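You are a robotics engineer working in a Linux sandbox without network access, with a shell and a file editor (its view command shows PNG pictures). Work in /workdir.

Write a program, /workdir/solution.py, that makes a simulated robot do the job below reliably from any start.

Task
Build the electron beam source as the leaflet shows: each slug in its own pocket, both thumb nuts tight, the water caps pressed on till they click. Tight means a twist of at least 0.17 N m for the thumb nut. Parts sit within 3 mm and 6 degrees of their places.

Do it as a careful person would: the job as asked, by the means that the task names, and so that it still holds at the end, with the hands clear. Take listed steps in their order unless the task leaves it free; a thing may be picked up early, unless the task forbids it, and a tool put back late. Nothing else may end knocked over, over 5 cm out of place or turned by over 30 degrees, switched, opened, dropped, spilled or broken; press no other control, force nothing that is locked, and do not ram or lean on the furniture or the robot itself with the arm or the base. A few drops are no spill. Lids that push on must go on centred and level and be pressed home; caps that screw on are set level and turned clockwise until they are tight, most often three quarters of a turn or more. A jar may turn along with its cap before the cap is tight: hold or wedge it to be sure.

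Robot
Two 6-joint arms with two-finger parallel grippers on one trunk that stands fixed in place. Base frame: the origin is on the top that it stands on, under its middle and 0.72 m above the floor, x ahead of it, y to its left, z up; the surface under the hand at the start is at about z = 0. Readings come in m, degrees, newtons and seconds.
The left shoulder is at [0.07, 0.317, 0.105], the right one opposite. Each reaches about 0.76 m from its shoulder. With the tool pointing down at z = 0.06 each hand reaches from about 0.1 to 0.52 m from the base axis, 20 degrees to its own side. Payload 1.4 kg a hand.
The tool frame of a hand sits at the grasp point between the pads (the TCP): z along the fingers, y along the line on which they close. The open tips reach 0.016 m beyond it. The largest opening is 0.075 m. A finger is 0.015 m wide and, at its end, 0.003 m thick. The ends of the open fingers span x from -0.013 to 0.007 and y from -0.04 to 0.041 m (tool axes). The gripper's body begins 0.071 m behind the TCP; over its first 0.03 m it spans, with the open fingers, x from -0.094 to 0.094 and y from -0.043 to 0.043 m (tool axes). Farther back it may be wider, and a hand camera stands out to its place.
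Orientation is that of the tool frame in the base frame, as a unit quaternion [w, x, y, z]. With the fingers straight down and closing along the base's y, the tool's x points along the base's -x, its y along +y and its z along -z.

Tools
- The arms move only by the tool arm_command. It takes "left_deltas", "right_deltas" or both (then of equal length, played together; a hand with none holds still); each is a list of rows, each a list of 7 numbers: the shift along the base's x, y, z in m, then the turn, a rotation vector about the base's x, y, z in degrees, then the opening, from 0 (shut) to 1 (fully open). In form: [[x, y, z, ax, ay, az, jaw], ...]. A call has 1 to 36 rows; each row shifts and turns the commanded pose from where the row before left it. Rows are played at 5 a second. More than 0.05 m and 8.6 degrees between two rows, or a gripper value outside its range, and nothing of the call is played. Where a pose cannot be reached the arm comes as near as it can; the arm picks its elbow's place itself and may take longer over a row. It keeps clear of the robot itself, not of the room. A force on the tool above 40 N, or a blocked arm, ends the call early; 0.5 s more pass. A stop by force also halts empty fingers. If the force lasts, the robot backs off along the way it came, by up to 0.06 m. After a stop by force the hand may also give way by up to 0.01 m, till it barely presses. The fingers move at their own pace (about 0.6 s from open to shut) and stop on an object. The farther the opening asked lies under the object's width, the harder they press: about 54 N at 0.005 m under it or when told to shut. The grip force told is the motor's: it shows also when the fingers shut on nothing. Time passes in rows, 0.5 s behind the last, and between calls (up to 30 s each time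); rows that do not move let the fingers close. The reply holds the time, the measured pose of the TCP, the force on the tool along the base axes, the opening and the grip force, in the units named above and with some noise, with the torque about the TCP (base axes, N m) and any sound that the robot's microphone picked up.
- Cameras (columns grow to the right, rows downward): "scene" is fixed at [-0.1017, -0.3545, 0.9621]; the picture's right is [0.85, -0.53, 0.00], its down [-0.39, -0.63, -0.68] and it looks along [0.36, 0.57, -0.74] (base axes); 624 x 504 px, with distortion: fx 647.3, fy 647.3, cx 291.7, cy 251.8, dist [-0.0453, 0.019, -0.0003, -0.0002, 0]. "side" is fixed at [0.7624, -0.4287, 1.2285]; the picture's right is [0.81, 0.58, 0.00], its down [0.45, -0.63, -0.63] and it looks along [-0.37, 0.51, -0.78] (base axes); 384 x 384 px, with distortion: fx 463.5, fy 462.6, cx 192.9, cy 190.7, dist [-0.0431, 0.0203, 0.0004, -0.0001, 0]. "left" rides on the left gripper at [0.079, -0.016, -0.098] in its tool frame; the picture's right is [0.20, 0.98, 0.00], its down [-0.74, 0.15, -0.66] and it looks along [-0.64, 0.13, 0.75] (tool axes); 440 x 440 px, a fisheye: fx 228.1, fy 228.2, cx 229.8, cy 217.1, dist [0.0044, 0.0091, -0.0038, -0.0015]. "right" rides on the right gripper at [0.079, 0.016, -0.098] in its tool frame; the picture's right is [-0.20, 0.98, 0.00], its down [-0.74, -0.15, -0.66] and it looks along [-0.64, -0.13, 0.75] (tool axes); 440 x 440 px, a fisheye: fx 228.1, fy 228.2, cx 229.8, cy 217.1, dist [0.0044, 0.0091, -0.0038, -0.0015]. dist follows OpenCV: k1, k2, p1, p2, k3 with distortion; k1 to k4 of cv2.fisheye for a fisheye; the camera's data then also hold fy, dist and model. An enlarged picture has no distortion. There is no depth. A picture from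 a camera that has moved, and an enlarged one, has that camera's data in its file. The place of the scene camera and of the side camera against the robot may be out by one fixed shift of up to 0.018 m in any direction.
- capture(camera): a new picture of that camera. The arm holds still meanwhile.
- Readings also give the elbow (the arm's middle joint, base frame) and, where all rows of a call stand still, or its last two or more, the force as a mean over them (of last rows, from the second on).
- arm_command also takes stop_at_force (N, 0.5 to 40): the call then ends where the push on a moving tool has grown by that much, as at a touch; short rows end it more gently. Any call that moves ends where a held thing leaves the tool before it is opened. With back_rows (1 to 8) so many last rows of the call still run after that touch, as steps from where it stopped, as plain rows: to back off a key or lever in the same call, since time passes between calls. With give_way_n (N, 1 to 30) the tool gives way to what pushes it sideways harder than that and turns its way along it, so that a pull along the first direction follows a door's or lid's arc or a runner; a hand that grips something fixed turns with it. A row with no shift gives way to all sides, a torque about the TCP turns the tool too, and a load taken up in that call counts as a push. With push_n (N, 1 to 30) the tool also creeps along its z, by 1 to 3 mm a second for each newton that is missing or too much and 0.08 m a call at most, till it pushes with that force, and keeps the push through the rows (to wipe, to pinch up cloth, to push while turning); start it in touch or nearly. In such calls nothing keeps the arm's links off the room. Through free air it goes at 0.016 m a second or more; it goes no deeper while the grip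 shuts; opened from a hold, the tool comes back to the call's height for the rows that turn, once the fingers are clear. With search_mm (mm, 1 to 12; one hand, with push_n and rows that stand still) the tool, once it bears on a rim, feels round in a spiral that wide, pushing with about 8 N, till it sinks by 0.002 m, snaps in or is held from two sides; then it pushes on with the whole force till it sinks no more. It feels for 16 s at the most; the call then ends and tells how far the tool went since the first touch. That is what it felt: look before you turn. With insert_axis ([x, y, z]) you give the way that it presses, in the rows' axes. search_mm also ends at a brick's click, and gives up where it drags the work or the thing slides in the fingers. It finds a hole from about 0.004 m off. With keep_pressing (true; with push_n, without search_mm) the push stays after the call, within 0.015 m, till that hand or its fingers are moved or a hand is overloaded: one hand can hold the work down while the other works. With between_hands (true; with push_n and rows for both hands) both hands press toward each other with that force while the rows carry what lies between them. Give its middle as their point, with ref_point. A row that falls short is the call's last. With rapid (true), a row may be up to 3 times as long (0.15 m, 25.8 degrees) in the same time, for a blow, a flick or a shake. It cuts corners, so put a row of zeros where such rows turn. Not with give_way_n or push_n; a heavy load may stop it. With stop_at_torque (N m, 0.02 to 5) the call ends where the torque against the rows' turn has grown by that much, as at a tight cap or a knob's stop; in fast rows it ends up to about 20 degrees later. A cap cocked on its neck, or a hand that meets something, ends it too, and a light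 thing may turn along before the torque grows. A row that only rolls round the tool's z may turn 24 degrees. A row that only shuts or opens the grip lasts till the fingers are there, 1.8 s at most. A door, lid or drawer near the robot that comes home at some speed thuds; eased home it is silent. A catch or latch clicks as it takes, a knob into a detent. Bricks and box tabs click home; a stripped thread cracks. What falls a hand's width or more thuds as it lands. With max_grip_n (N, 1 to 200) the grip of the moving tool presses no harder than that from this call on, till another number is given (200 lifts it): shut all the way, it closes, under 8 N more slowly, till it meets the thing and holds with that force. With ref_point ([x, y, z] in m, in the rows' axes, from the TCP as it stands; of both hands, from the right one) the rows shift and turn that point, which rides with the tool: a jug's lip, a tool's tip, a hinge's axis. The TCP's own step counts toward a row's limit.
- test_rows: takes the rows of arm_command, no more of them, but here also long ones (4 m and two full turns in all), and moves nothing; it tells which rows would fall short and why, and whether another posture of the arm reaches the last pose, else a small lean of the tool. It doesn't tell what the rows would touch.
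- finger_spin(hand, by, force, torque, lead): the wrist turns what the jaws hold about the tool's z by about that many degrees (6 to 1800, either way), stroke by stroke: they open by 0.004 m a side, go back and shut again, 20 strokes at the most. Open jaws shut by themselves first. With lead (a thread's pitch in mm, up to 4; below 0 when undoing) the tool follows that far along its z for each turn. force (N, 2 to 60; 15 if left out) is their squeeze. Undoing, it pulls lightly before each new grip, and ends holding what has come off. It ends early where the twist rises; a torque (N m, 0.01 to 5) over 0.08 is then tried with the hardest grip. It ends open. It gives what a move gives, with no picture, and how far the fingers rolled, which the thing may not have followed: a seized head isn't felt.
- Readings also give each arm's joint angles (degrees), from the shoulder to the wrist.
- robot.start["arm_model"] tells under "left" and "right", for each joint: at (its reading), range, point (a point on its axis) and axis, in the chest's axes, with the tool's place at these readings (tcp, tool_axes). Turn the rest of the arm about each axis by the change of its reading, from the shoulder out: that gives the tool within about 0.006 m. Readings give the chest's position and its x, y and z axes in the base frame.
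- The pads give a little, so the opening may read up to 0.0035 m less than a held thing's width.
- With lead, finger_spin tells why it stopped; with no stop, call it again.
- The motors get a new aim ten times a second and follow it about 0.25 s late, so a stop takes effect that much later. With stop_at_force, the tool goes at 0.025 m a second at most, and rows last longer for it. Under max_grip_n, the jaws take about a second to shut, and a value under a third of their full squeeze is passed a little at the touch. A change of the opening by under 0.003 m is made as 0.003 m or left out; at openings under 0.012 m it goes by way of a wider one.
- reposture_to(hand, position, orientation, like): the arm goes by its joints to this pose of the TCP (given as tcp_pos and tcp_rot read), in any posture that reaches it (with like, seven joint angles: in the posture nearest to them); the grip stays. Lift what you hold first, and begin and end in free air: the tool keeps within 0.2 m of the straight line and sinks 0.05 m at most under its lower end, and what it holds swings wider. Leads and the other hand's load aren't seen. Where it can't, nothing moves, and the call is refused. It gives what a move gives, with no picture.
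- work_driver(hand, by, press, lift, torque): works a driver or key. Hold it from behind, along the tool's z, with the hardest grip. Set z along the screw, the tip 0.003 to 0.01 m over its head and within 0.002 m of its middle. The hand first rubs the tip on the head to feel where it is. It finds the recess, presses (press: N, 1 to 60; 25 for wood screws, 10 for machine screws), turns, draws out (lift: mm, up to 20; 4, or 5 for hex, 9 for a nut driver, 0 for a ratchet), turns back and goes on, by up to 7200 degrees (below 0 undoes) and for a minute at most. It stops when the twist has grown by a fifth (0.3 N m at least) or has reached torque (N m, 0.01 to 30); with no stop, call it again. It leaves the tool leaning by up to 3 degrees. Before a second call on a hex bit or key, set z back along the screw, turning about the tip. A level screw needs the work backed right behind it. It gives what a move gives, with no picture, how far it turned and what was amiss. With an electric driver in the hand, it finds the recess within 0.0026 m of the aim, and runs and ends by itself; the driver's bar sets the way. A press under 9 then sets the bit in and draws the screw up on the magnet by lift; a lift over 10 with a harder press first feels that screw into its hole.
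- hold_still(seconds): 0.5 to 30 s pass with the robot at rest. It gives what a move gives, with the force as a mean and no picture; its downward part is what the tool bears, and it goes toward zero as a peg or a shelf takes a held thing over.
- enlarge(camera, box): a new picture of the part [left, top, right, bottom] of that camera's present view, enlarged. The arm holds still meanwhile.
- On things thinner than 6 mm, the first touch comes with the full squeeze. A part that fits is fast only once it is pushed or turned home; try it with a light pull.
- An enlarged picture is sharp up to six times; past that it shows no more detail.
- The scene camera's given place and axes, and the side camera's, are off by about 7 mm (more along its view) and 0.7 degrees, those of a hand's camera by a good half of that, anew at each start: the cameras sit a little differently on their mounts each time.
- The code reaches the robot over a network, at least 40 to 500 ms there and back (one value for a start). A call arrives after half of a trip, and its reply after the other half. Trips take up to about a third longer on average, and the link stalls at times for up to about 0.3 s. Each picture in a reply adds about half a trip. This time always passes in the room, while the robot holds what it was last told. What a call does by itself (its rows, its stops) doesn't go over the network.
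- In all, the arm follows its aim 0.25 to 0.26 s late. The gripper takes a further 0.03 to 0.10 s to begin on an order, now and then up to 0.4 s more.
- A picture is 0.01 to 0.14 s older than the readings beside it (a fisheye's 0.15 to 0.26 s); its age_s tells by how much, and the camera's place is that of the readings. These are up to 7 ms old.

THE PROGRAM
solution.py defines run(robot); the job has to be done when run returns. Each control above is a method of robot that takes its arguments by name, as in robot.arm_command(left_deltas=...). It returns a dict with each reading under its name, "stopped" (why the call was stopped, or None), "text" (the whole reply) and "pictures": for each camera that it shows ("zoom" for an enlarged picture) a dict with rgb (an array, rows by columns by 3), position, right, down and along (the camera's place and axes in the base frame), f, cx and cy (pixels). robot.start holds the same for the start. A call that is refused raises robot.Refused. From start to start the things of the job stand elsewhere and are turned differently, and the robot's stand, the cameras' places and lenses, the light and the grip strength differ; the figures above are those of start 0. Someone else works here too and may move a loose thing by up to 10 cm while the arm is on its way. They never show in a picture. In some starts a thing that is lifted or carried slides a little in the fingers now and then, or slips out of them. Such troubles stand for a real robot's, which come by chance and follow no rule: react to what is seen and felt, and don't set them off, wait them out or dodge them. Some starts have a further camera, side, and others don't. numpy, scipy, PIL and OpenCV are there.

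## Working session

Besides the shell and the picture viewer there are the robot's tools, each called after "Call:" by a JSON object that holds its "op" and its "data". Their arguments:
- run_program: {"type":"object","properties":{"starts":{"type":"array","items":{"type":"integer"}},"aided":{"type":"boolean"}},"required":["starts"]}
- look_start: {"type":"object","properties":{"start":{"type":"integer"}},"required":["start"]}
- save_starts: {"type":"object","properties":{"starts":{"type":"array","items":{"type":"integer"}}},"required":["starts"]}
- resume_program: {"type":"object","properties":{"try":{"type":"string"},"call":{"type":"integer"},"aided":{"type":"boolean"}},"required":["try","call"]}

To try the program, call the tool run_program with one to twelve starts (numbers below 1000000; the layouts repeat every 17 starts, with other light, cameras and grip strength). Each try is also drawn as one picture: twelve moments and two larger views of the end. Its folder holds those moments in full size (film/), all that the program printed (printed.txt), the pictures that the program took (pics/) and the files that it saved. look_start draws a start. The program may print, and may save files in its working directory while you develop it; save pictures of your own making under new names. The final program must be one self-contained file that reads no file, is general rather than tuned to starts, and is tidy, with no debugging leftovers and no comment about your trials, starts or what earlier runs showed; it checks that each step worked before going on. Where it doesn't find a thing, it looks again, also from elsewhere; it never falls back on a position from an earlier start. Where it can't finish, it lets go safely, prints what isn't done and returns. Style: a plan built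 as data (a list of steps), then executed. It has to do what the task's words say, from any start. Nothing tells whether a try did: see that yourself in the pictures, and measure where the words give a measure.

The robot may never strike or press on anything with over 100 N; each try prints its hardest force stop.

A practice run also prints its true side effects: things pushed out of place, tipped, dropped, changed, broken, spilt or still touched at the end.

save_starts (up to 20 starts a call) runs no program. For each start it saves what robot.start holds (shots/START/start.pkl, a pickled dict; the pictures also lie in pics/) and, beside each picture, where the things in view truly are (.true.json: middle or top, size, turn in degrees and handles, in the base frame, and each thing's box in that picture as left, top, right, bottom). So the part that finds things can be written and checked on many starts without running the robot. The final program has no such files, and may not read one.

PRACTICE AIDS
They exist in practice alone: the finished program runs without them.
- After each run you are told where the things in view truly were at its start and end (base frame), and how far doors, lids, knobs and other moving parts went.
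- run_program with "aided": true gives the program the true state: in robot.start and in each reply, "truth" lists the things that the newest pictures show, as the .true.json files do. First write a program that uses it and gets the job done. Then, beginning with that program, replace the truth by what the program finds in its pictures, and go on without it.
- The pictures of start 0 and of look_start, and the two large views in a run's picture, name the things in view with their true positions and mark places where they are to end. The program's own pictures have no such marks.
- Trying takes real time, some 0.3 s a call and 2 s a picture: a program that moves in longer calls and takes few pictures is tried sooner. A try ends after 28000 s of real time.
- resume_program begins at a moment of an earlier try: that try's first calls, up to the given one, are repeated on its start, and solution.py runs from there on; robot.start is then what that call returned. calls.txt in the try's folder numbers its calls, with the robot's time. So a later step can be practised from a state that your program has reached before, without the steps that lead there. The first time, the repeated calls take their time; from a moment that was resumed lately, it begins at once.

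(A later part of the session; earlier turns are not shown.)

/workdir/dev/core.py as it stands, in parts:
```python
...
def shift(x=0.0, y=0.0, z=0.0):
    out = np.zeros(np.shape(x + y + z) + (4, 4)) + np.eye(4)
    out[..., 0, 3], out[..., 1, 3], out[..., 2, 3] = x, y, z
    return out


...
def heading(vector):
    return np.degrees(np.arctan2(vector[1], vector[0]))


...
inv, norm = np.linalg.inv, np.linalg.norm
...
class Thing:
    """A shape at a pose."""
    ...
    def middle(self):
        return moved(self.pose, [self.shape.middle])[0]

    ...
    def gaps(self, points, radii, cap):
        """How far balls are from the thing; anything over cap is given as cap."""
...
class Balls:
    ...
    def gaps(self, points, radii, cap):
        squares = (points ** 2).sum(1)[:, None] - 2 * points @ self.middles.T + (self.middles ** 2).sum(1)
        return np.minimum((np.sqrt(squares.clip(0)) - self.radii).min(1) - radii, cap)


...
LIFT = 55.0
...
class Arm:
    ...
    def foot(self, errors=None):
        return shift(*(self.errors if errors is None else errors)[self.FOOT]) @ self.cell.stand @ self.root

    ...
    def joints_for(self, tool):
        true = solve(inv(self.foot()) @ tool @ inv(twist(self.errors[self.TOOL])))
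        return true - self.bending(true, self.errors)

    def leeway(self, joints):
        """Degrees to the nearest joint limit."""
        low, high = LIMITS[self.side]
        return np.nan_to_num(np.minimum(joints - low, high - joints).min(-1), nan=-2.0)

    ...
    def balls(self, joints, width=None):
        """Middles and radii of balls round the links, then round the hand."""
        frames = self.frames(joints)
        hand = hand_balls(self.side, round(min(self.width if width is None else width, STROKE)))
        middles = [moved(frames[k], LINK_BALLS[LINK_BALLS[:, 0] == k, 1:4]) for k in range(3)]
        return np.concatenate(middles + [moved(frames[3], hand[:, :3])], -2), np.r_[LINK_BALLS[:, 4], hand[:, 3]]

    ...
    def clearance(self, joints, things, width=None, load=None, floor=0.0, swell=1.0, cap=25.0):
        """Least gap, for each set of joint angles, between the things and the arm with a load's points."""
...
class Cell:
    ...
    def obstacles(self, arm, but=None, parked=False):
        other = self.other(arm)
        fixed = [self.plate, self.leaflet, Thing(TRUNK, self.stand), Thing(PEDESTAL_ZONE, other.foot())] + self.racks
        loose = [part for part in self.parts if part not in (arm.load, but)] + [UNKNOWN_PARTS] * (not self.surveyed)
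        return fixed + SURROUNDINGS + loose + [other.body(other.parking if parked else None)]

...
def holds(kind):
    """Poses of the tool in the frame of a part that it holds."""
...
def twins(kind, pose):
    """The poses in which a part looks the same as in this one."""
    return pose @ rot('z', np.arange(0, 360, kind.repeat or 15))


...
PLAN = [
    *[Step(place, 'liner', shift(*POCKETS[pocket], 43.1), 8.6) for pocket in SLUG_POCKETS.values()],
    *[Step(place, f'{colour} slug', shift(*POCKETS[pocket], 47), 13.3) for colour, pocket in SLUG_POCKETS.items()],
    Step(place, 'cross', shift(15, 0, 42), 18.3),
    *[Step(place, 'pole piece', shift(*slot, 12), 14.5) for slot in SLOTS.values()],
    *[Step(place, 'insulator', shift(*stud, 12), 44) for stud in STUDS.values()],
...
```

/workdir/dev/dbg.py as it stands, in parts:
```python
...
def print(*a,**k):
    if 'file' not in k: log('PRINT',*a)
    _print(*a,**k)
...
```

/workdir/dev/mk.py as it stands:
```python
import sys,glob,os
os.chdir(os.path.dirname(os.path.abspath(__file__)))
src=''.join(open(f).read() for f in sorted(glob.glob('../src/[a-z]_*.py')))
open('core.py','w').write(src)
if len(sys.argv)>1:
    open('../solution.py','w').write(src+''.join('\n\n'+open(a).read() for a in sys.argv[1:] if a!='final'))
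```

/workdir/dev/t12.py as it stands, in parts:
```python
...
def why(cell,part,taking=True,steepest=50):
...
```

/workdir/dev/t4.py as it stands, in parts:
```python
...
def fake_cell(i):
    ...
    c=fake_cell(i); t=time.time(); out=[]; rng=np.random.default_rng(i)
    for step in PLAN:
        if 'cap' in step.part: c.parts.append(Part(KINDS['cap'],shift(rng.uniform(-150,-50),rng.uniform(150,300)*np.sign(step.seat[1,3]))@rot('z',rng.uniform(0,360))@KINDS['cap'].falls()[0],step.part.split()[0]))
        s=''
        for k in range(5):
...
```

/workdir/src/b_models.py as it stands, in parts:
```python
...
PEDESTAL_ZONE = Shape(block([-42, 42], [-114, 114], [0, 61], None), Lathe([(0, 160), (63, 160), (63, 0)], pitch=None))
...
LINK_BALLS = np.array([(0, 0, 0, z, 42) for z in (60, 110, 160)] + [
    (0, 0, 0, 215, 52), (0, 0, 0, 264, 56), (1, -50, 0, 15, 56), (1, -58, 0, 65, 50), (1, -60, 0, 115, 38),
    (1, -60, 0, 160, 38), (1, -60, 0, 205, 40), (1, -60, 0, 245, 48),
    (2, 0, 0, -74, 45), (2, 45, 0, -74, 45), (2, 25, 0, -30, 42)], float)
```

```bash
cd /workdir; cat src/b_models.py; cat dev/dbg.py
```

```text
# ------------------------------------------------------------------------------- the kit's shapes

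POCKETS = {(a, b): (15.0 + 25 * a, 25.0 * b) for a in (1, -1) for b in (1, -1)}
STUDS = {side: (-93.0, 26.0 * side) for side in (1, -1)}
NIPPLES = {side: (100.0, 35.0 * side) for side in (1, -1)}
THREAD = 1.0    # the pitch of the M6 studs
TIGHT = 0.17    # N m, for a thumb nut
SLOTS = {side: (15.0, 85.0 * side) for side in (1, -1)}


def loop(xs, ys, z):
    return [(xs[i], ys[j], z) for i, j in ((0, 0), (1, 0), (1, 1), (0, 1), (0, 0))]


def ring(x, y, z, radius, count=12):
    return [(x + radius * np.cos(a), y + radius * np.sin(a), z) for a in np.linspace(0, 2 * np.pi, count + 1)]


def plate_shape():
    pieces = [block([-118.8, 118.8], [-104.4, 104.4], [0, 11.9], None),
              Lines(loop([-118.8, 118.8], [-104.4, 104.4], 11.9), pitch=4),
              Lathe([(0, 42), (59.8, 42), (59.8, 12)], 15, 0, 3)]
    for (a, b), (x, y) in POCKETS.items():
        pieces += [Lathe([(0, 42.5), (14.55, 42.5), (16.9, 51.65), (21.5, 51.65), (22.4, 42.2)], x, y, 2.5),
                   Lathe([(0, 14), (4.3, 14), (4.3, 12)], 107 * a, 92.1 * b, 3)]
    for x, y in STUDS.values():
        pieces.append(Lathe([(0, 55.9), (1.8, 55.9), (2.9, 54.9), (2.9, 12)], x, y, 2))
    for x, y in NIPPLES.values():
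        pieces += [Lathe([(0, 56.9), (3.8, 56.9), (4.85, 55.7), (4.85, 39.8), (8.4, 39.8), (8.4, 36)], x, y, 2),
                   Lathe([(0, 36), (9, 36), (9, 12)], x, y, None)]
    for x, y in SLOTS.values():
        pieces += [block([x - 49.5, x + 49.5], [y - 8.45, y + 8.45], [12, 26.5], 4),
                   Lines(*[[(x - 45, y + side, 26.5), (x + 45, y + side, 26.5)] for side in (5.9, -5.9)], pitch=4)]
    return Shape(*pieces)


PLATE = plate_shape()
PLATE_MARKS = np.vstack([grid(np.linspace(-119, 119, 7), np.linspace(-104, 104, 6), [12]), grid([-40, 70], [-50, 50], [52])])
LINER = Shape(Lathe([(0, 3.9), (12, 3.9), (15.48, 17), (18.57, 17), (14.1, 0), (0, 0)]))
SLUG = Shape(Lathe([(0, 24.1), (10.03, 24.1), (11.04, 23), (11.04, 0.5), (0, 0.5)], pitch=1.2))
INSULATOR = Shape(Lathe([(3.43, 0), (3.43, 17), (4.45, 18.1), (8.06, 18.1), (8.06, 0), (3.43, 0)], pitch=1))
NUT = Shape(Lathe([(3.35, 2.8), (3.35, 13), (12.6, 13), (12.6, 2.8), (3.35, 2.8)], pitch=1.2),
            Lathe([(0, 2.8), (6, 2.8), (6, 0), (0, 0)], pitch=None))
CAP = Shape(Dome(8.83, 22.15, 1.7, 6.3, 18))
CROSS = Shape(block([-50, 50], [-1.5, 1.5], [0, 26]), block([-1.5, 1.5], [-50, 50], [0, 26]),
              Lathe([(0, 52), (6, 52), (7, 51), (7, 0)]))
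EMITTER = Shape(block([-40, 40], [-10.85, 10.85], [0, 13.9]),
                Lines(ring(26, 0, 14, 3.8), ring(-26, 0, 14, 3.8), loop([-11, 11], [-6, 6], 14.2)))
POLE = Shape(Hull([(x, y, z) for y in (-4, 4) for x, z in ((-45, 0), (-45, 66), (-21.5, 66), (45, 36), (45, 0))]))
RACK = Shape(block([-56, 56], [-55, 55], [0, 4.7], None), Lines(loop([-56, 56], [-55, 55], 4.7), pitch=3),
             *[block([-49.5, 49.5], [y - 8.3, y + 8.3], [5, 19.5], None) for y in (35, -35)],
             *[Lathe([(0, 8), (4, 8), (4, 5)], x, 0, 2) for x in (45, -45)])
RACK_SLOTS = [rot('z', turn) @ shift(0, 35, 5) for turn in (0, 180)]
FULL_RACK = Shape(*RACK.pieces, *[Hull(moved(slot, POLE.corners), 3) for slot in RACK_SLOTS])


@dataclass(frozen=True, eq=False)
class Kind:
    """A sort of part. Its frame lies under its middle; the fingers take it across its y."""
    name: str
    shape: Shape
    width: float           # between the fingers
    tips: float            # how high over its foot the fingertips stay
    colours: tuple = ()    # bare metal has none of its own
    repeat: int = 0        # the turn about its z after which it looks the same; 0 if it is round
    spins: tuple = (0,)    # the turns about its z at which the fingers may take it
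    grip_x: float = 0.0    # where along it they take hold
    rolls: bool = False    # whether it can lie on its side

    def span(self, hold):
        """Its width between the fingers, for a pose of the tool in its frame."""
        return self.shape.high[2] if abs(hold[2, 1]) > 0.7 else self.width

    def resting(self, turn):
        """Its pose on the bench when it has been turned over like that."""
        pose = turn @ shift(*-self.shape.middle)
        return shift(z=-moved(pose, self.shape.corners)[:, 2].min()) @ pose

    def falls(self):
        """The poses in which it may rest on the bench if it is not upright."""
        turns = [rot('y', 90)] * self.rolls + [rot('y', 90), rot('x', 90), rot('x', -90)] * (self.shape is POLE)
        return [self.resting(turn) for turn in turns]


KINDS = {kind.name: kind for kind in (
    Kind('liner', LINER, 37, 11.0, ('black',)),
    Kind('slug', SLUG, 22, 16.0, ('green', 'yellow', 'orange', 'white'), rolls=True),
    Kind('cross', CROSS, 14, 34.0, repeat=90, spins=(0, 15, 30, 45, 60, 75)),
    Kind('pole piece', POLE, 8, 36.0, repeat=360, spins=(0, 180), grip_x=-6.0),
    Kind('insulator', INSULATOR, 16, 5.0, ('white',), rolls=True),
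    Kind('emitter', EMITTER, 22, 3.0, repeat=180),
    Kind('nut', NUT, 25, 3.5, ('yellow',)),
    Kind('cap', CAP, 17.5, 8.0, ('red', 'blue'), rolls=True))}
RACK_OF_POLES = Kind('pole piece', FULL_RACK, 0, 0, repeat=180)
HUES = {'red': 0, 'orange': 20, 'yellow': 50, 'green': 130, 'blue': 225}


def colour_among(colours, hue, saturation, brightness):
    """The name of the colour, if it is one of those given."""
    if 'black' in colours:
        return 'black' if brightness < 0.35 else None
    if saturation < 0.33:
        return 'white' if 'white' in colours and brightness > 0.3 else None
    miss, name = min([(abs((hue - HUES[name] + 180) % 360 - 180), name) for name in colours if name in HUES], default=(180, None))
    return name if miss < 35 and (name != 'blue' or saturation > 0.5) else None


def cap_ends(pose, eye):
    """The two poses of a cap that fill the same room: mouth toward the eye, and away from it."""
    poses = [pose, pose @ shift(z=CAP.high[2]) @ rot('y', 180)]
    return sorted(poses, key=lambda pose: (eye - pose[:3, 3]) @ pose[:3, 2])


class Part(Thing):
    """One of the kit's parts, where it was last seen."""

    def __init__(self, kind, pose, colour):
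        super().__init__(kind.shape, pose)
        self.kind, self.colour, self.seated = kind, colour, False
        self.ends_known = kind.shape is not CAP or tilt(pose) < 45
        self.name = f'{colour} {kind.name}' if len(kind.colours) > 1 else kind.name
        points = np.vstack([piece.fixed[:, :3] for piece in kind.shape.pieces])
        self.points = points[::1 + len(points) // 70]


# -------------------------------------------------------------------------------------- the bench

def on_leaflet(y, up, behind=0.0):
    return 0.5 * up + behind, y, 5 + 0.866 * up


def easel(half_width, pitch=None):
    """A board that leans back by 30 degrees, with its stand."""
    sides = (-half_width, half_width)
    return [Hull([on_leaflet(y, up, behind) for y in sides for up in (-5, 300) for behind in (0.5, 4)], pitch),
            Hull([(x, y - 50 * np.sign(y), z) for y in sides for x, z in ((4, 0), (190, 0), (190, 5), (110, 185))], None)]


LEAFLET = Shape(*easel(210), Lines(
    [on_leaflet(y, up) for y, up, _ in loop([-210, 210], [0, 300], 0)],
    *[[on_leaflet(200, up), on_leaflet(-200, up)] for up in (8, 94.5, 182, 269)],
    *[[on_leaflet(y, low), on_leaflet(y, high)] for y, low, high in
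      ((200, 8, 269), (100, 8, 269), (0, 94.5, 269), (-100, 94.5, 269), (-200, 8, 269), (-50, 8, 94.5))], pitch=8))
LEAFLET_ZONE = Thing(Shape(*easel(600)), shift(180))
BENCH = (-395.0, 330.0), (-445.0, 440.0)
SURROUNDINGS = [Thing(Shape(body), shift()) for body in (
    block([-1200, 600], [505, 900], [-100, 1200], None),
    Lathe([(0, 1200), (30, 1200), (30, -100)], 122, 473, None),
    block([-66, 57], [-612, -456], [0, 22], None),
    block([-115, 45], [-1000, -675], [0, 145], None))] + [Thing(Shape(*easel(300)), shift(200, -770))]
UNKNOWN_PARTS = Thing(Shape(block(*BENCH, [0, 72], None)), shift())


# -------------------------------------------------------------------------------------- the robot

TRUNK = Shape(Lathe([(0, 60), (51, 60), (51, 0)], pitch=None), block([-36, 36], [-30, 30], [50, 105], None),
              Hull([(x - 0.358 * up, y, 100 + up) for x, y, up in grid([-22, 22], [-20, 20], [0, 600])], None))
PEDESTAL = Shape(block([-37, 37], [-101, 101], [0, 8], None), Lathe([(0, 150), (48, 150), (48, 0)], pitch=None))
PEDESTAL_ZONE = Shape(block([-42, 42], [-114, 114], [0, 61], None), Lathe([(0, 160), (63, 160), (63, 0)], pitch=None))
DOWN = np.diag([-1.0, 1.0, -1.0, 1.0])
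LIMITS = {'left': np.array([[-168, -80, 30, -86.5, -80, -115], [145, 114, 168, 86.5, 80, 115]]),
          'right': np.array([[-145, -80, 30, -86.5, -80, -115], [168, 114, 168, 86.5, 80, 115]])}
STROKE = 75.0
FINGERTIP = 17.0

# Outlines of the left hand's fingers as its camera sees them: x, outward from the pad, z.
FINGER_OUTLINES = {
    -1: [(-53.0, 1.9, -34.6), (-11.9, -0.6, 11.6), (1.7, -0.2, 18.7), (3.6, 2.2, 18.1), (4.1, 7.2, -11.0), (4.2, 25.4, -55.0)],
    1: [(-50.2, 2.7, -33.8), (-8.3, 0.7, 15.3), (2.0, 1.7, 18.4), (4.4, 3.4, 17.0), (4.3, 8.5, -10.7), (4.5, 24.5, -49.5)]}
# Sections through a finger: z, from x, to x, thickness.
FINGER_SECTIONS = [(FINGERTIP, -7, 5.5, 3), (12, -13, 6, 4), (6, -18, 6, 5), (-1, -24, 6, 6), (-10, -32, 6, 8),
                   (-20, -41, 6, 12), (-32, -53, 6, 17), (-45, -72, 6, 23), (-58, -92, 6, 27)]


@lru_cache(maxsize=None)
def hand_shape(side, width):
    """The gripper at an opening, for what it hides and with the edges of its fingers."""
    mirror = 1 if side == 'left' else -1
    pieces = [block([-92, 9], [-72, 72], [-92, -60], None), Lathe([(0, -60), (32, -60), (32, -200)], -44, 0, None)]
    for finger, outline in FINGER_OUTLINES.items():
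        pieces.append(Lines([(x, mirror * finger * (width / 2 + y), z) for x, y, z in outline], pitch=1.2))
        for sections in (FINGER_SECTIONS[:5], FINGER_SECTIONS[4:]):
            pieces.append(Hull([(x, finger * (width / 2 + y), z + 1) for z, *xs, thickness in sections
                                for x in xs for y in (-0.5, thickness + 1)], None))
    return Shape(*pieces)


@lru_cache(maxsize=None)
def hand_balls(side, width):
    """Rows of x, y, z and radius in the tool frame."""
    rows = []
    for z, back, front, thickness in FINGER_SECTIONS:
        radius = thickness / 2
        for x in np.linspace(back + radius, front - radius, 5):
            rows += [(x, finger * (width / 2 + radius), min(z, FINGERTIP - radius), radius) for finger in (-1, 1)]
    rows += [(x, y, -81, 20) for x in (-76, -44, -10) for y in (-32, 0, 32)]
    rows += [(x, y, -70, 16) for x in (-80, -44, -8) for y in (width / 2 + 20, -width / 2 - 20)]
    rows += [(-44, 0, -115, 38), (-44, 0, -150, 38), (-74, 0, -104, 22)]
    lens = np.array([86, -16 if side == 'left' else 16, -107])
    rows += [(*lens, 24)] + [(*(lens + share * ([-44, 0, -125] - lens)), 12) for share in (0.25, 0.4, 0.55, 0.7)]
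    return np.array(rows, float)


# Balls round the links: index of the link's frame, x, y, z, radius.
LINK_BALLS = np.array([(0, 0, 0, z, 42) for z in (60, 110, 160)] + [
    (0, 0, 0, 215, 52), (0, 0, 0, 264, 56), (1, -50, 0, 15, 56), (1, -58, 0, 65, 50), (1, -60, 0, 115, 38),
    (1, -60, 0, 160, 38), (1, -60, 0, 205, 40), (1, -60, 0, 245, 48),
    (2, 0, 0, -74, 45), (2, 45, 0, -74, 45), (2, 25, 0, -30, 42)], float)


import pickle, time, sys, traceback
np.set_printoptions(linewidth=200,suppress=True,precision=1)
LOG=[]; LOGF=open('log.txt','w'); T0=time.process_time(); STATE={'n':0,'truth':None,'time':0}
def log(*a): print(f'[{STATE["n"]} t{STATE["time"]:.0f}]',*a,file=LOGF,flush=True)
KEYS=('stopped','text','time','truth','pictures')
class Spy:
    def __init__(s,r): s.r=r; s.start=r.start; s.Refused=r.Refused
    def __getattr__(s,name):
        def call(**k):
            out=getattr(s.r,name)(**k); STATE['n']+=1
            if out.get('truth'): STATE['truth']=out['truth']
            STATE['time']=out.get('time',STATE['time'])
            if out.get('stopped'): log('STOP',name,out['stopped'][:110])
            extra={k:v for k,v in out.items() if k not in KEYS and not k.startswith(('left','right','chest','enlarged','head','stop'))}
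            if name!='enlarge' and (extra or any(w in out['text'].lower() for w in('sound','heard','click','thud','crack','short'))): log('TEXT',extra,' | '.join(l for l in out['text'].split('\n') if not l.startswith(('left','right','chest','time','stopped')))[:300])
            return out
        return call
_fit=fit
SHAPES={id(v):k for k,v in list(globals().items()) if isinstance(v,Shape)}
def fit(shape,start,prior,v,but=None,tries=2):
    f=_fit(shape,start,prior,v,but,tries); who=sys._getframe(1).f_code.co_name
    if who in('examine','sight'): who=sys._getframe(2).f_code.co_name
    if who!='sightings':
        name=SHAPES.get(id(shape),'?')
        log(' fit',who,name,f'{f.score:.2f} sh{f.share:.2f}',step_between(start,f.pose),'at',f.pose[:3,3])
        LOG.append(dict(n=STATE['n'],who=who,shape=name,start=start,prior=prior,pose=f.pose,score=f.score,jpg=cv2.imencode('.png',v.rgb)[1],f=v.f,cx=v.centre[0]+.4,cy=v.centre[1]+.4,camera=v.camera,truth=STATE['truth'],
            screens=[('balls',s.middles,s.radii) if isinstance(s,Balls) else (SHAPES.get(id(s.shape),'hand'),s.pose) for s in v.screens if s is not but],arm=getattr(v,'arm',None)))
    return f
_view=Arm.view
def view(self,box):
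    v=_view(self,box); v.arm=dict(side=self.side,width=self.width,joints=self.joints,tool=self.tool,errors=self.errors,mount=self.mount,stand=self.cell.stand); return v
Arm.view=view
def traced(f):
    def g(*a,**k):
        log(f.__name__); return f(*a,**k)
    return g
_choose=choose_leg
def choose_leg(cell,parts,step):
    l=_choose(cell,parts,step); log('LEG',step.part,l.arm.side,'cost',round(l.cost),'hold',round(np.degrees(np.arccos(-l.hold[2,2]))),'from',l.start[:3,3],'to',l.end[:3,3],'j',l.arm.joints_for(l.start@l.hold).round(),l.arm.joints_for(l.end@l.hold).round()); return l
_print=print
def print(*a,**k):
    if 'file' not in k: log('PRINT',*a)
    _print(*a,**k)
def finish():
    _print('cpu',round(time.process_time()-T0),'calls',STATE['n']); pickle.dump(LOG,open('d.pkl','wb'))
def save_state(cell,tag):
    A=[{k:v for k,v in vars(a).items() if k not in('cell','robot','camera','load','reply')}|{'load':cell.parts.index(a.load) if a.load else None,'reply':{k:v for k,v in a.reply.items() if k!='pictures'}} for a in cell.arms]
    S=dict(arms=A,stand=cell.stand,posts=[(p.camera.name,p.lens) for p in cell.posts],racks=[r.pose for r in cell.racks],leaflet=cell.leaflet.pose,parts=[(p.kind.name,p.pose,p.name,p.seated,p.ends_known) for p in cell.parts],n=STATE['n'],start=STATE['start'])
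    pickle.dump(S,open(f'state_{STATE["n"]}.pkl','wb')); log('STATE',tag,STATE['n'])
def load_state(robot,path):
    S=pickle.load(open(path,'rb')); r=Spy(robot); r.start=STATE['start']=S['start']; STATE['n']=S['n']; cell=Cell(r,KIT)
    cell.stand=S['stand']; cell.posts=[Post(cell,Camera(r,n),l) for n,l in S['posts']]; cell.racks=[Thing(RACK,p) for p in S['racks']]; cell.leaflet=Thing(LEAFLET,S['leaflet']); cell.surveyed=True
    for k,pose,name,seated,known in S['parts']:
        p=Part(KINDS[k],pose,name.split()[0] if len(KINDS[k].colours)>1 else (KINDS[k].colours or [None])[0]); p.seated,p.ends_known=seated,known; cell.parts.append(p)
    for a,d in zip(cell.arms,S['arms']):
        vars(a).update(d); a.load=None if d['load'] is None else cell.parts[d['load']]
    return cell
def begin(robot):
    STATE['start']={k:v for k,v in robot.start.items() if k!='truth'}; cell=prepare(Spy(robot)); print('missing',dict(cell.missing()),'leaflet',untwist(cell.leaflet.pose)); return cell
def tr(name): return [(t['centre'],t['yaw'],t['tilt']) for t in STATE['truth'] or [] if name in t['name']]

def wrap(name,after):
    f=globals()[name]
    def g(*a,**k):
        out=f(*a,**k); log(name.upper(),*after(out,*a)); return out
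    globals()[name]=g
wrap('lower',lambda o,arm,*a:(arm.load.name,round(o,1),arm.push))
wrap('feel_in',lambda o,arm,*a:(arm.load.name,round(o,1)))
wrap('locate',lambda o,arm,part,seat:(part.name,o,untwist(inv(seat)@part.pose)))
wrap('take',lambda o,leg:(leg.part.name,round(leg.arm.width,1),leg.arm.reply[leg.arm.side+'_grasp_force']))
_send=Arm.send
def send(self,*a,**k):
    out=_send(self,*a,**k); who=[sys._getframe(i).f_code.co_name for i in (1,2)]
    if who[1]=='pull_tight': STATE.setdefault('tw',[]).append(self.torque)
    if who[1]=='press_on': log('PUSH',self.push,round(gap_under(self,shift(z=39.8)),1),round(self.width,1),self.reply.get('heard'))
    if who==['trace','tighten'] and self.jaw==0: log('STROKE',self.torque,round(self.width,1),self.tool[:3,3])
    return out
Arm.send=send
wrap('pull_tight',lambda o,arm,g,idle:(o,idle,STATE.pop('tw',None),round(arm.width,1),tr('nut')))
_recover=recover
def recover(cell):
    for arm in cell.arms:
        if arm.load and not arm.holds_load(): print('LOST',arm.load.name,(arm.tool@arm.held)[:3,3]); STATE['lost']=arm.load.kind.name.split()[0]
    save_state(cell,'recover'); _recover(cell)
```

```bash
cd /workdir/dev; python - <<'E'
import re
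s=open('t4.py').read()
s=s.replace("    for step in PLAN:\n","    for step in PLAN:\n        if step.skill is tighten: continue\n")
open('t4.py','w').write(s)
E
python mk.py; cat > t19.py <<'E'
from t4 import *
from t12 import why
for i,xy in ((14,(575,561)),(14,(97,61)),(15,(142,-308)),(2,(543,-32))):
    c=fake_cell(i); part=min(c.parts,key=lambda p:norm(p.middle[:2]-c.stand[:2,3]-xy))
    print(i,part.name,part.pose[:3,3].round(),round(heading(part.pose[:,0])),'stand',c.stand[:2,3]); why(c,part)
E
python t19.py; cat off.py; cat dv.py | head -60
```

```text
14 liner [230. 236.   0.] 6 stand [-345. -325.]
left foot-rel [515. 261.   8.] low 20 high 13 slant 13 minslant 38.00000000000001
   low best gap -2.2 slant 45.0 [ 33.  47.  68.  28. -28. -33.] vs 1
   high best gap 14.5 slant 45.0 [ 35.  57.  36.  60. -37. -50.] vs 1
right foot-rel [515. 861.   8.] low 0 high 0 slant 0 minslant None
14 emitter [-248. -264.    0.] -109 stand [-345. -325.]
left foot-rel [  37. -239.    7.] low 9 high 8 slant 8 minslant 0.0
   low best gap -0.8 slant 38.0 [-70. -24. 153.  20. -23. -33.] vs 0
   high best gap 20.0 slant 38.0 [-70. -29. 142.  36. -23. -33.] vs 0
right foot-rel [ 37. 361.   7.] low 7 high 6 slant 6 minslant 0.0
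   low best gap -4.0 slant 30.0 [ 86.   7. 124.  20.  -8. -13.] vs 2
   high best gap 20.0 slant 10.0 [ 84.  21.  91.  59.  -2. -13.] vs 0
15 nut [-203. -333.    0.] -13 stand [-345.  -25.]
left foot-rel [  82. -608.    6.] low 10 high 5 slant 5 minslant 45.0
   low best gap -88.7 slant 45.0 [-79.  52.  62.  24. -17. -18.] vs 3
   high best gap -63.1 slant 45.0 [-79.  51.  52.  35. -17. -18.] vs 3
right foot-rel [82. -8.  6.] low 166 high 124 slant 124 minslant 0.0
   low best gap 0.9 slant 38.0 [-39.  11. 138.  67.  11. -15.] vs 0
   high best gap 4.4 slant 10.0 [-23. -24. 137.  76.   3. -19.] vs 0
2 insulator [198.  43.   0.] -19 stand [-345.   75.]
left foot-rel [ 483. -332.    9.] low 66 high 57 slant 14 minslant 38.00000000000001
   low best gap -0.8 slant 38.0 [-37.  50.  63.  31.  11.  14.] vs 1
   high best gap 20.0 slant 45.0 [-37.  41.  68.  27.  13.  13.] vs 0
right foot-rel [483. 268.   9.] low 80 high 70 slant 23 minslant 29.999999999999993
   low best gap 0.8 slant 30.0 [ 32.  52.  55.  48. -17. -32.] vs 1
   high best gap 20.0 slant 45.0 [ 37.  45.  60.  46. -36. -47.] vs 0
from dv import *
import io,builtins
def offline(run,n):
    class R: Refused=KeyError
    S=pickle.load(open(f'/workdir/runs/{run}/state_{n}.pkl','rb')); r=R(); r.start=S['start']; cell=Cell(r,KIT)
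    cell.stand=S['stand']; cell.posts=[Post(cell,Camera(r,n),l) for n,l in S['posts']]; cell.racks=[Thing(RACK,p) for p in S['racks']]; cell.leaflet=Thing(LEAFLET,S['leaflet']); cell.surveyed=True
    for k,pose,name,seated,known in S['parts']:
        p=Part(KINDS[k],pose,name.split()[0] if len(KINDS[k].colours)>1 else (KINDS[k].colours or [None])[0]); p.seated,p.ends_known=seated,known; cell.parts.append(p)
    for a,d in zip(cell.arms,S['arms']):
        vars(a).update(d); a.load=None if d['load'] is None else cell.parts[d['load']]
    return cell
from core import *
import pickle,json,time,sys,os
np.set_printoptions(linewidth=200,suppress=True,precision=2)
def camera_of(p,O=(0,0,0)): return frame(p['right'],p['down'],p['along'],np.array(p['position'])*1000-O)
def draw(view,shape,pose,s=1.5,im=None,col=(0,255,0),gamma=.75):
    if im is None: im=cv2.resize((255*(view.rgb[...,::-1]/255.)**gamma).astype(np.uint8),None,fx=s,fy=s,interpolation=cv2.INTER_CUBIC)
    if shape is None: return im
    e,_=view.edges_of(shape,pose)
    for a in (view.project(moved(pose,e[:,:3]))+.5)*s-.5:
        cv2.circle(im,(int(a[0]*16),int(a[1]*16)),10,col,-1,cv2.LINE_AA,4)
    return im
def sheet(ims,n=3,name='a'):
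    h=max(i.shape[0] for i in ims); w=max(i.shape[1] for i in ims)
    ims=[cv2.copyMakeBorder(i,0,h-i.shape[0],0,w-i.shape[1],0) for i in ims]
    while len(ims)%n: ims.append(ims[0]*0)
    cv2.imwrite(f'/workdir/pics/{name}.png',np.vstack([np.hstack(ims[i:i+n]) for i in range(0,len(ims),n)]))
def bundle(build,par,items,free,widths=(2,2,1.5,1.5,1,1,.8,.8),psig=2.0,offset=False):
    """items: [views,pose,prior,start,arg]"""
    par=dict(par); p0=dict(par); n=len(free)+2; off=np.zeros(2)
    for w in widths:
        H=np.zeros((n+6*len(items),)*2); b=np.zeros(len(H)); sc=[]
        for i,k in enumerate(free): H[i,i]+=1/psig**2; b[i]+=(p0[k]-par[k])/psig**2
        H[n-2,n-2]+=1 if offset else 1e9; H[n-1,n-1]+=1 if offset else 1e9
        cache={}
        for j,it in enumerate(items):
            views,pose,prior,start,arg=it; ix=np.r_[np.arange(n),n+6*j+np.arange(6)]
            for v in views:
                a=v.arg if hasattr(v,'arg') else arg
                if a not in cache: cache[a]=[build(par,a)]+[build({**par,k:par[k]+1e-3},a) for k in free]
                S=cache[a]; eye=moved(inv(pose),[v.eye])[0]
                E=[np.vstack([p.edges(eye) for p in s.pieces]) for s in S]
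                m=~S[0].hides(E[0][:,:3]+E[0][:,6:],eye)&v.sees(moved(pose,E[0][:,:3]))
                if m.sum()<5: continue
                u,nn,J=v.trace(pose,E[0][m]); scale=v.f/norm(moved(pose,E[0][m,:3])-v.eye,axis=1)
                Jp=[]
                for e in E[1:]:
                    d=((v.project(moved(pose,e[m,:3]))-u)*nn).sum(1)/1e-3 if len(e)==len(m) else 0*scale
                    Jp.append(np.where(np.abs(d)<10*scale,d,0))
                J=np.c_[np.array(Jp).T,nn,np.einsum('ni,nij->nj',nn,J)]
                ww=w*max(1,np.median(scale)/4)
                o,s=v.peaks(u,nn,ww); bel=s*np.exp(-.5*(o/ww)**2); sc.append(bel.max(1).mean()); bel/=bel.sum(1,keepdims=True)+.15
                H[np.ix_(ix,ix)]+=J.T@(J*bel.sum(1)[:,None])/ww**2; b[ix]+=J.T@(bel*o).sum(1)/ww**2
            s_=slice(n+6*j,n+6*j+6); H[s_,s_]+=inv(prior); b[s_]-=inv(prior)@untwist(inv(start)@pose)
        x=np.linalg.solve(H,b)
        for i,k in enumerate(free): par[k]+=x[i]
        off+=x[n-2:n]
        for j,it in enumerate(items):
            it[1]=it[1]@twist(x[n+6*j:n+6*j+6])
            for v in it[0]: v.centre=v.centre+x[n-2:n]
    sd=np.sqrt(np.diag(inv(H)))
    print('score',round(np.mean(sc),3),'off',off,' '.join(f'{k}={par[k]:.2f}({sd[i]:.2f})' for i,k in enumerate(free)))
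    return par
def oproj(p,c):
    m=p.get('model'); fy=p.get('fy',p['f'])
    if m=='fisheye':
        r=np.hypot(c[...,0],c[...,1])+1e-12; th=np.arctan2(r,c[...,2]); k=p['dist']
        s=th*(1+k[0]*th**2+k[1]*th**4+k[2]*th**6+k[3]*th**8)/r; x,y=c[...,0]*s,c[...,1]*s
    else:
        x,y=c[...,0]/c[...,2],c[...,1]/c[...,2]
        if m=='radial':
```

Call:
{"op": "look_start", "data": {"start": 14}}

```text
time: 0.0
left_tcp_pos: [0.086, 0.6423, 0.1284]
left_tcp_rot: [-0.001, -0.003, 1.0, 0.004]
left_contact_force: [0.5, 0.1, 0.1]
left_wrist_torque: [-0.04, 0.01, 0.0]
left_width: 0.0749
left_grasp_force: 0.1
left_joint angles: [-78.3, 16.7, 0.0, 84.7, 78.2, 90.2, -78.0]
left_elbow: [0.0791, 0.394, 0.3582]
right_tcp_pos: [0.3974, -0.2973, 0.1314]
right_tcp_rot: [-0.001, 0.003, 1.0, 0.004]
right_contact_force: [0.5, -0.1, -0.4]
right_wrist_torque: [-0.03, -0.04, 0.01]
right_width: 0.0749
right_grasp_force: 0.1
right_joint angles: [0.2, 24.8, 0.0, 72.8, 82.4, 89.6, 0.5]
right_elbow: [0.1909, -0.2991, 0.3449]
chest position: [-0.0001, -0.0001, 0.1048]
chest axes: [[1.0, 0.0, 0.0], [0.0, 1.0, 0.0], [0.0, 0.0, 1.0]]
pictures: runs/026_start14/pics/000_scene.png, runs/026_start14/pics/000_right.png, runs/026_start14/pics/000_left.png, runs/026_start14/pics/000_side.png
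```

View /workdir/runs/026_start14/pics/000_scene.png

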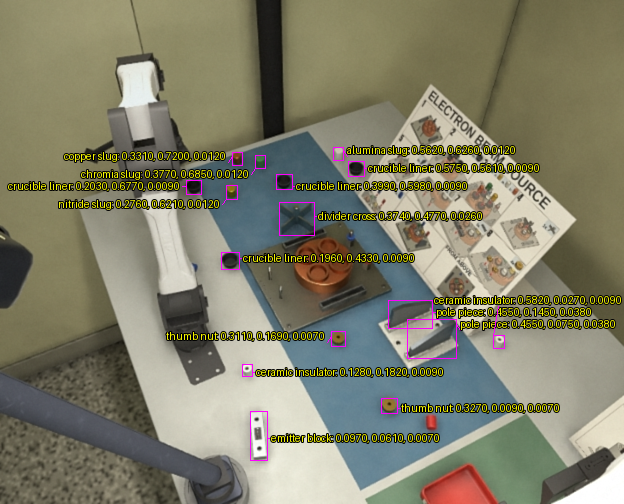

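View /workdir/runs/026_start14/pics/000_side.png

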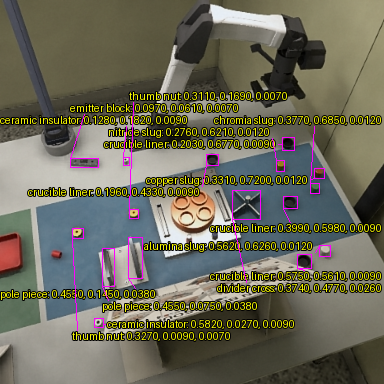

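```bash
cd /workdir/dev; cat > t19.py <<'E'
from t4 import *
def terms(arm,J,things,width,swell):
    middles,radii=arm.balls(J[None],width); m=middles[0]; count=len(LINK_BALLS)
    hand,large=m[count:][radii[count:]>10],radii[count:][radii[count:]>10]
    own=(norm(hand[:,None]-m[None,:4],axis=-1)-swell*large[:,None]-radii[:4]).min()
    r=np.minimum(swell*radii,radii+25*(swell-1)); out={'own':(own,-1),'floor':((m[:,2]-r).min(),(m[:,2]-r).argmin())}
    g=Thing(PEDESTAL_ZONE,arm.foot()).gaps(m[3:],r[3:],30); out['ped']=(g.min(),g.argmin()+3)
    for k,t in enumerate(things):
        g=t.gaps(m,r,30); out[getattr(t,'name',f't{k}')]=(g.min(),g.argmin())
    return ' '.join(f'{k}:{v[0]:.1f}(b{v[1]},r{radii[v[1]]:.0f})' for k,v in sorted(out.items(),key=lambda kv:kv[1][0])[:2])
def why2(cell,part,n=6,steepest=50):
    grips=holds(part.kind); poses=twins(part.kind,part.pose)
    for arm in cell.arms:
        tools=(poses[:,None]@grips).reshape(-1,4,4); low,high=arm.joints_for(tools),arm.joints_for(shift(z=LIFT)@tools)
        slant=np.degrees(np.arccos(-tools[:,2,2].clip(-1,1)))
        c=(arm.leeway(low)>1.5)&(arm.leeway(high)>1.5)&(slant<steepest)&(np.abs(tools[:,2,1])<.25)
        if not c.any(): continue
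        things=cell.obstacles(arm,part,parked=True); w=part.kind.width+6
        gl=arm.clearance(low[c],things,w,swell=1.1,cap=20); gh=arm.clearance(high[c],things,w,cap=20)
        for k in np.argsort(-np.minimum(gl-.3,gh-4))[:n]:
            print(' ',arm.side,'slant',slant[c][k].round(),low[c][k].round(),'LOW',terms(arm,low[c][k],things,w,1.1),'HIGH',terms(arm,high[c][k],things,w,1.0))
if __name__=='__main__':
  for i,xy in ((14,(575,561)),(14,(97,61)),(15,(142,-308))):
    c=fake_cell(i); part=min(c.parts,key=lambda p:norm(p.middle[:2]-c.stand[:2,3]-xy))
    print(i,part.name,part.pose[:3,3].round(),round(heading(part.pose[:,0])),'stand',c.stand[:2,3]); why2(c,part,4)
E
python t19.py; grep -h "PRINT missing" ../runs/022_start*/log.txt | cut -c1-120
```

```text
14 liner [230. 236.   0.] 6 stand [-345. -325.]
  left slant 45.0 [ 33.  47.  68.  28. -28. -33.] LOW t1:-2.2(b54,r4) floor:11.1(b23,r2) HIGH t1:9.1(b14,r2) ped:30.0(b3,r52)
  left slant 45.0 [ 35.  55.  52.  46. -37. -50.] LOW t1:-2.3(b44,r3) floor:11.1(b23,r2) HIGH t1:14.5(b14,r2) ped:30.0(b3,r52)
  left slant 45.0 [ 31.  42.  77.  18. -17. -18.] LOW t1:-4.1(b58,r4) cross:-0.9(b122,r24) HIGH t1:3.9(b14,r2) ped:30.0(b3,r52)
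  left slant 38.0 [ 32.  52.  55.  42. -24. -34.] LOW t1:-5.0(b54,r4) floor:11.0(b22,r2) HIGH t1:8.6(b14,r2) ped:30.0(b3,r52)
14 emitter [-248. -264.    0.] -109 stand [-345. -325.]
  left slant 38.0 [-70. -24. 153.  20. -23. -33.] LOW ped:-0.8(b122,r24) floor:3.0(b23,r2) HIGH ped:20.7(b122,r24) t2:25.6(b86,r12)
  left slant 30.0 [-74. -18. 146.  27. -17. -31.] LOW ped:-3.1(b122,r24) t2:1.9(b114,r16) HIGH t2:21.3(b86,r12) ped:30.0(b3,r52)
  left slant 20.0 [-79. -10. 138.  35. -10. -29.] LOW t2:-4.3(b104,r20) floor:2.5(b22,r2) HIGH t2:17.3(b86,r12) ped:30.0(b3,r52)
  left slant 45.0 [-66. -29. 158.  14. -29. -34.] LOW ped:0.4(b122,r24) floor:3.1(b23,r2) HIGH ped:3.4(b122,r24) t0:30.0(b0,r42)
  right slant 30.0 [ 86.   7. 124.  20.  -8. -13.] LOW t2:-4.0(b122,r24) floor:2.8(b22,r2) HIGH t2:6.0(b122,r24) ped:30.0(b3,r52)
  right slant 0.0 [ 83.  33.  87.  61.  -0. -12.] LOW t2:-5.4(b122,r24) floor:1.8(b20,r2) HIGH ped:30.0(b3,r52) t0:30.0(b0,r42)
  right slant 38.0 [ 87.   3. 133.   8. -10. -13.] LOW t2:-7.1(b112,r20) floor:3.0(b22,r2) HIGH t2:9.6(b103,r14) ped:30.0(b3,r52)
  right slant 20.0 [ 85.  15. 112.  34.  -5. -13.] LOW t2:-8.0(b122,r24) floor:2.5(b22,r2) HIGH t2:10.8(b122,r24) ped:30.0(b3,r52)
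15 nut [-203. -333.    0.] -13 stand [-345.  -25.]
  left slant 45.0 [-79.  52.  62.  24. -17. -18.] LOW t3:-88.7(b86,r12) t25:-1.2(b104,r20) HIGH t3:-63.1(b54,r4) t25:-7.2(b114,r16)
  left slant 45.0 [-76.  58.  50.  35. -28. -32.] LOW t3:-88.7(b86,r12) floor:3.6(b23,r2) HIGH t3:-81.7(b34,r2) t25:-3.1(b114,r16)
  left slant 45.0 [-81.  50.  67.  19.  -5.  -5.] LOW t3:-92.8(b100,r14) t25:-5.3(b104,r20) HIGH t3:-83.7(b62,r4) t25:-8.9(b116,r16)
  left slant 38.0 [-82.  57.  49.  36.  -4.  -5.] LOW t3:-97.5(b118,r16) t25:-3.9(b104,r20) HIGH t3:-82.5(b62,r4) t25:-11.5(b116,r16)
  right slant 38.0 [-30.  14. 135.  68.   8. -11.] LOW own:0.9(b-1,r12) floor:1.4(b24,r2) HIGH ped:3.6(b22,r2) own:6.1(b-1,r12)
  right slant 30.0 [-38.   2. 141.  65.  10. -18.] LOW ped:-1.0(b122,r24) floor:2.3(b24,r2) HIGH ped:1.2(b22,r2) own:16.3(b-1,r12)
  right slant 38.0 [-39.  11. 138.  67.  11. -15.] LOW ped:0.9(b22,r2) floor:1.4(b24,r2) HIGH ped:1.0(b22,r2) own:13.6(b-1,r12)
  right slant 38.0 [-50.   9. 141.  66.  14. -19.] LOW ped:-0.3(b32,r2) floor:1.4(b24,r2) HIGH ped:-0.1(b32,r2) own:20.5(b-1,r12)
[55 t80] PRINT missing {} leaflet [218.6 -45.1   0.    0.    0.    3.1]
[79 t164] PRINT missing {} leaflet [217.  -65.1   0.    0.    0.   -1.4]
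[153 t366] PRINT missing {'orange slug': 1} leaflet [215.5  27.    0.    0.    0.    4. ]
[56 t91] PRINT missing {} leaflet [220.8  46.7   0.    0.    0.    7.6]
[57 t76] PRINT missing {} leaflet [247.3   3.3   0.    0.    0.    0.9]
[76 t146] PRINT missing {} leaflet [192.9   6.6   0.    0.    0.   -2.3]
[56 t77] PRINT missing {} leaflet [221.2 -26.9   0.    0.    0.   -3.7]
[158 t372] PRINT missing {'blue cap': 1} leaflet [ 233.3 -112.6    0.     0.     0.    -3.9]
[60 t76] PRINT missing {} leaflet [230.3  -0.2   0.    0.    0.   -0.2]
[60 t87] PRINT missing {} leaflet [235.7  37.8   0.    0.    0.   -1. ]
[71 t130] PRINT missing {} leaflet [234.1  15.2   0.    0.    0.   -2.2]
[59 t88] PRINT missing {} leaflet [241.    1.8   0.    0.    0.    0.6]
```

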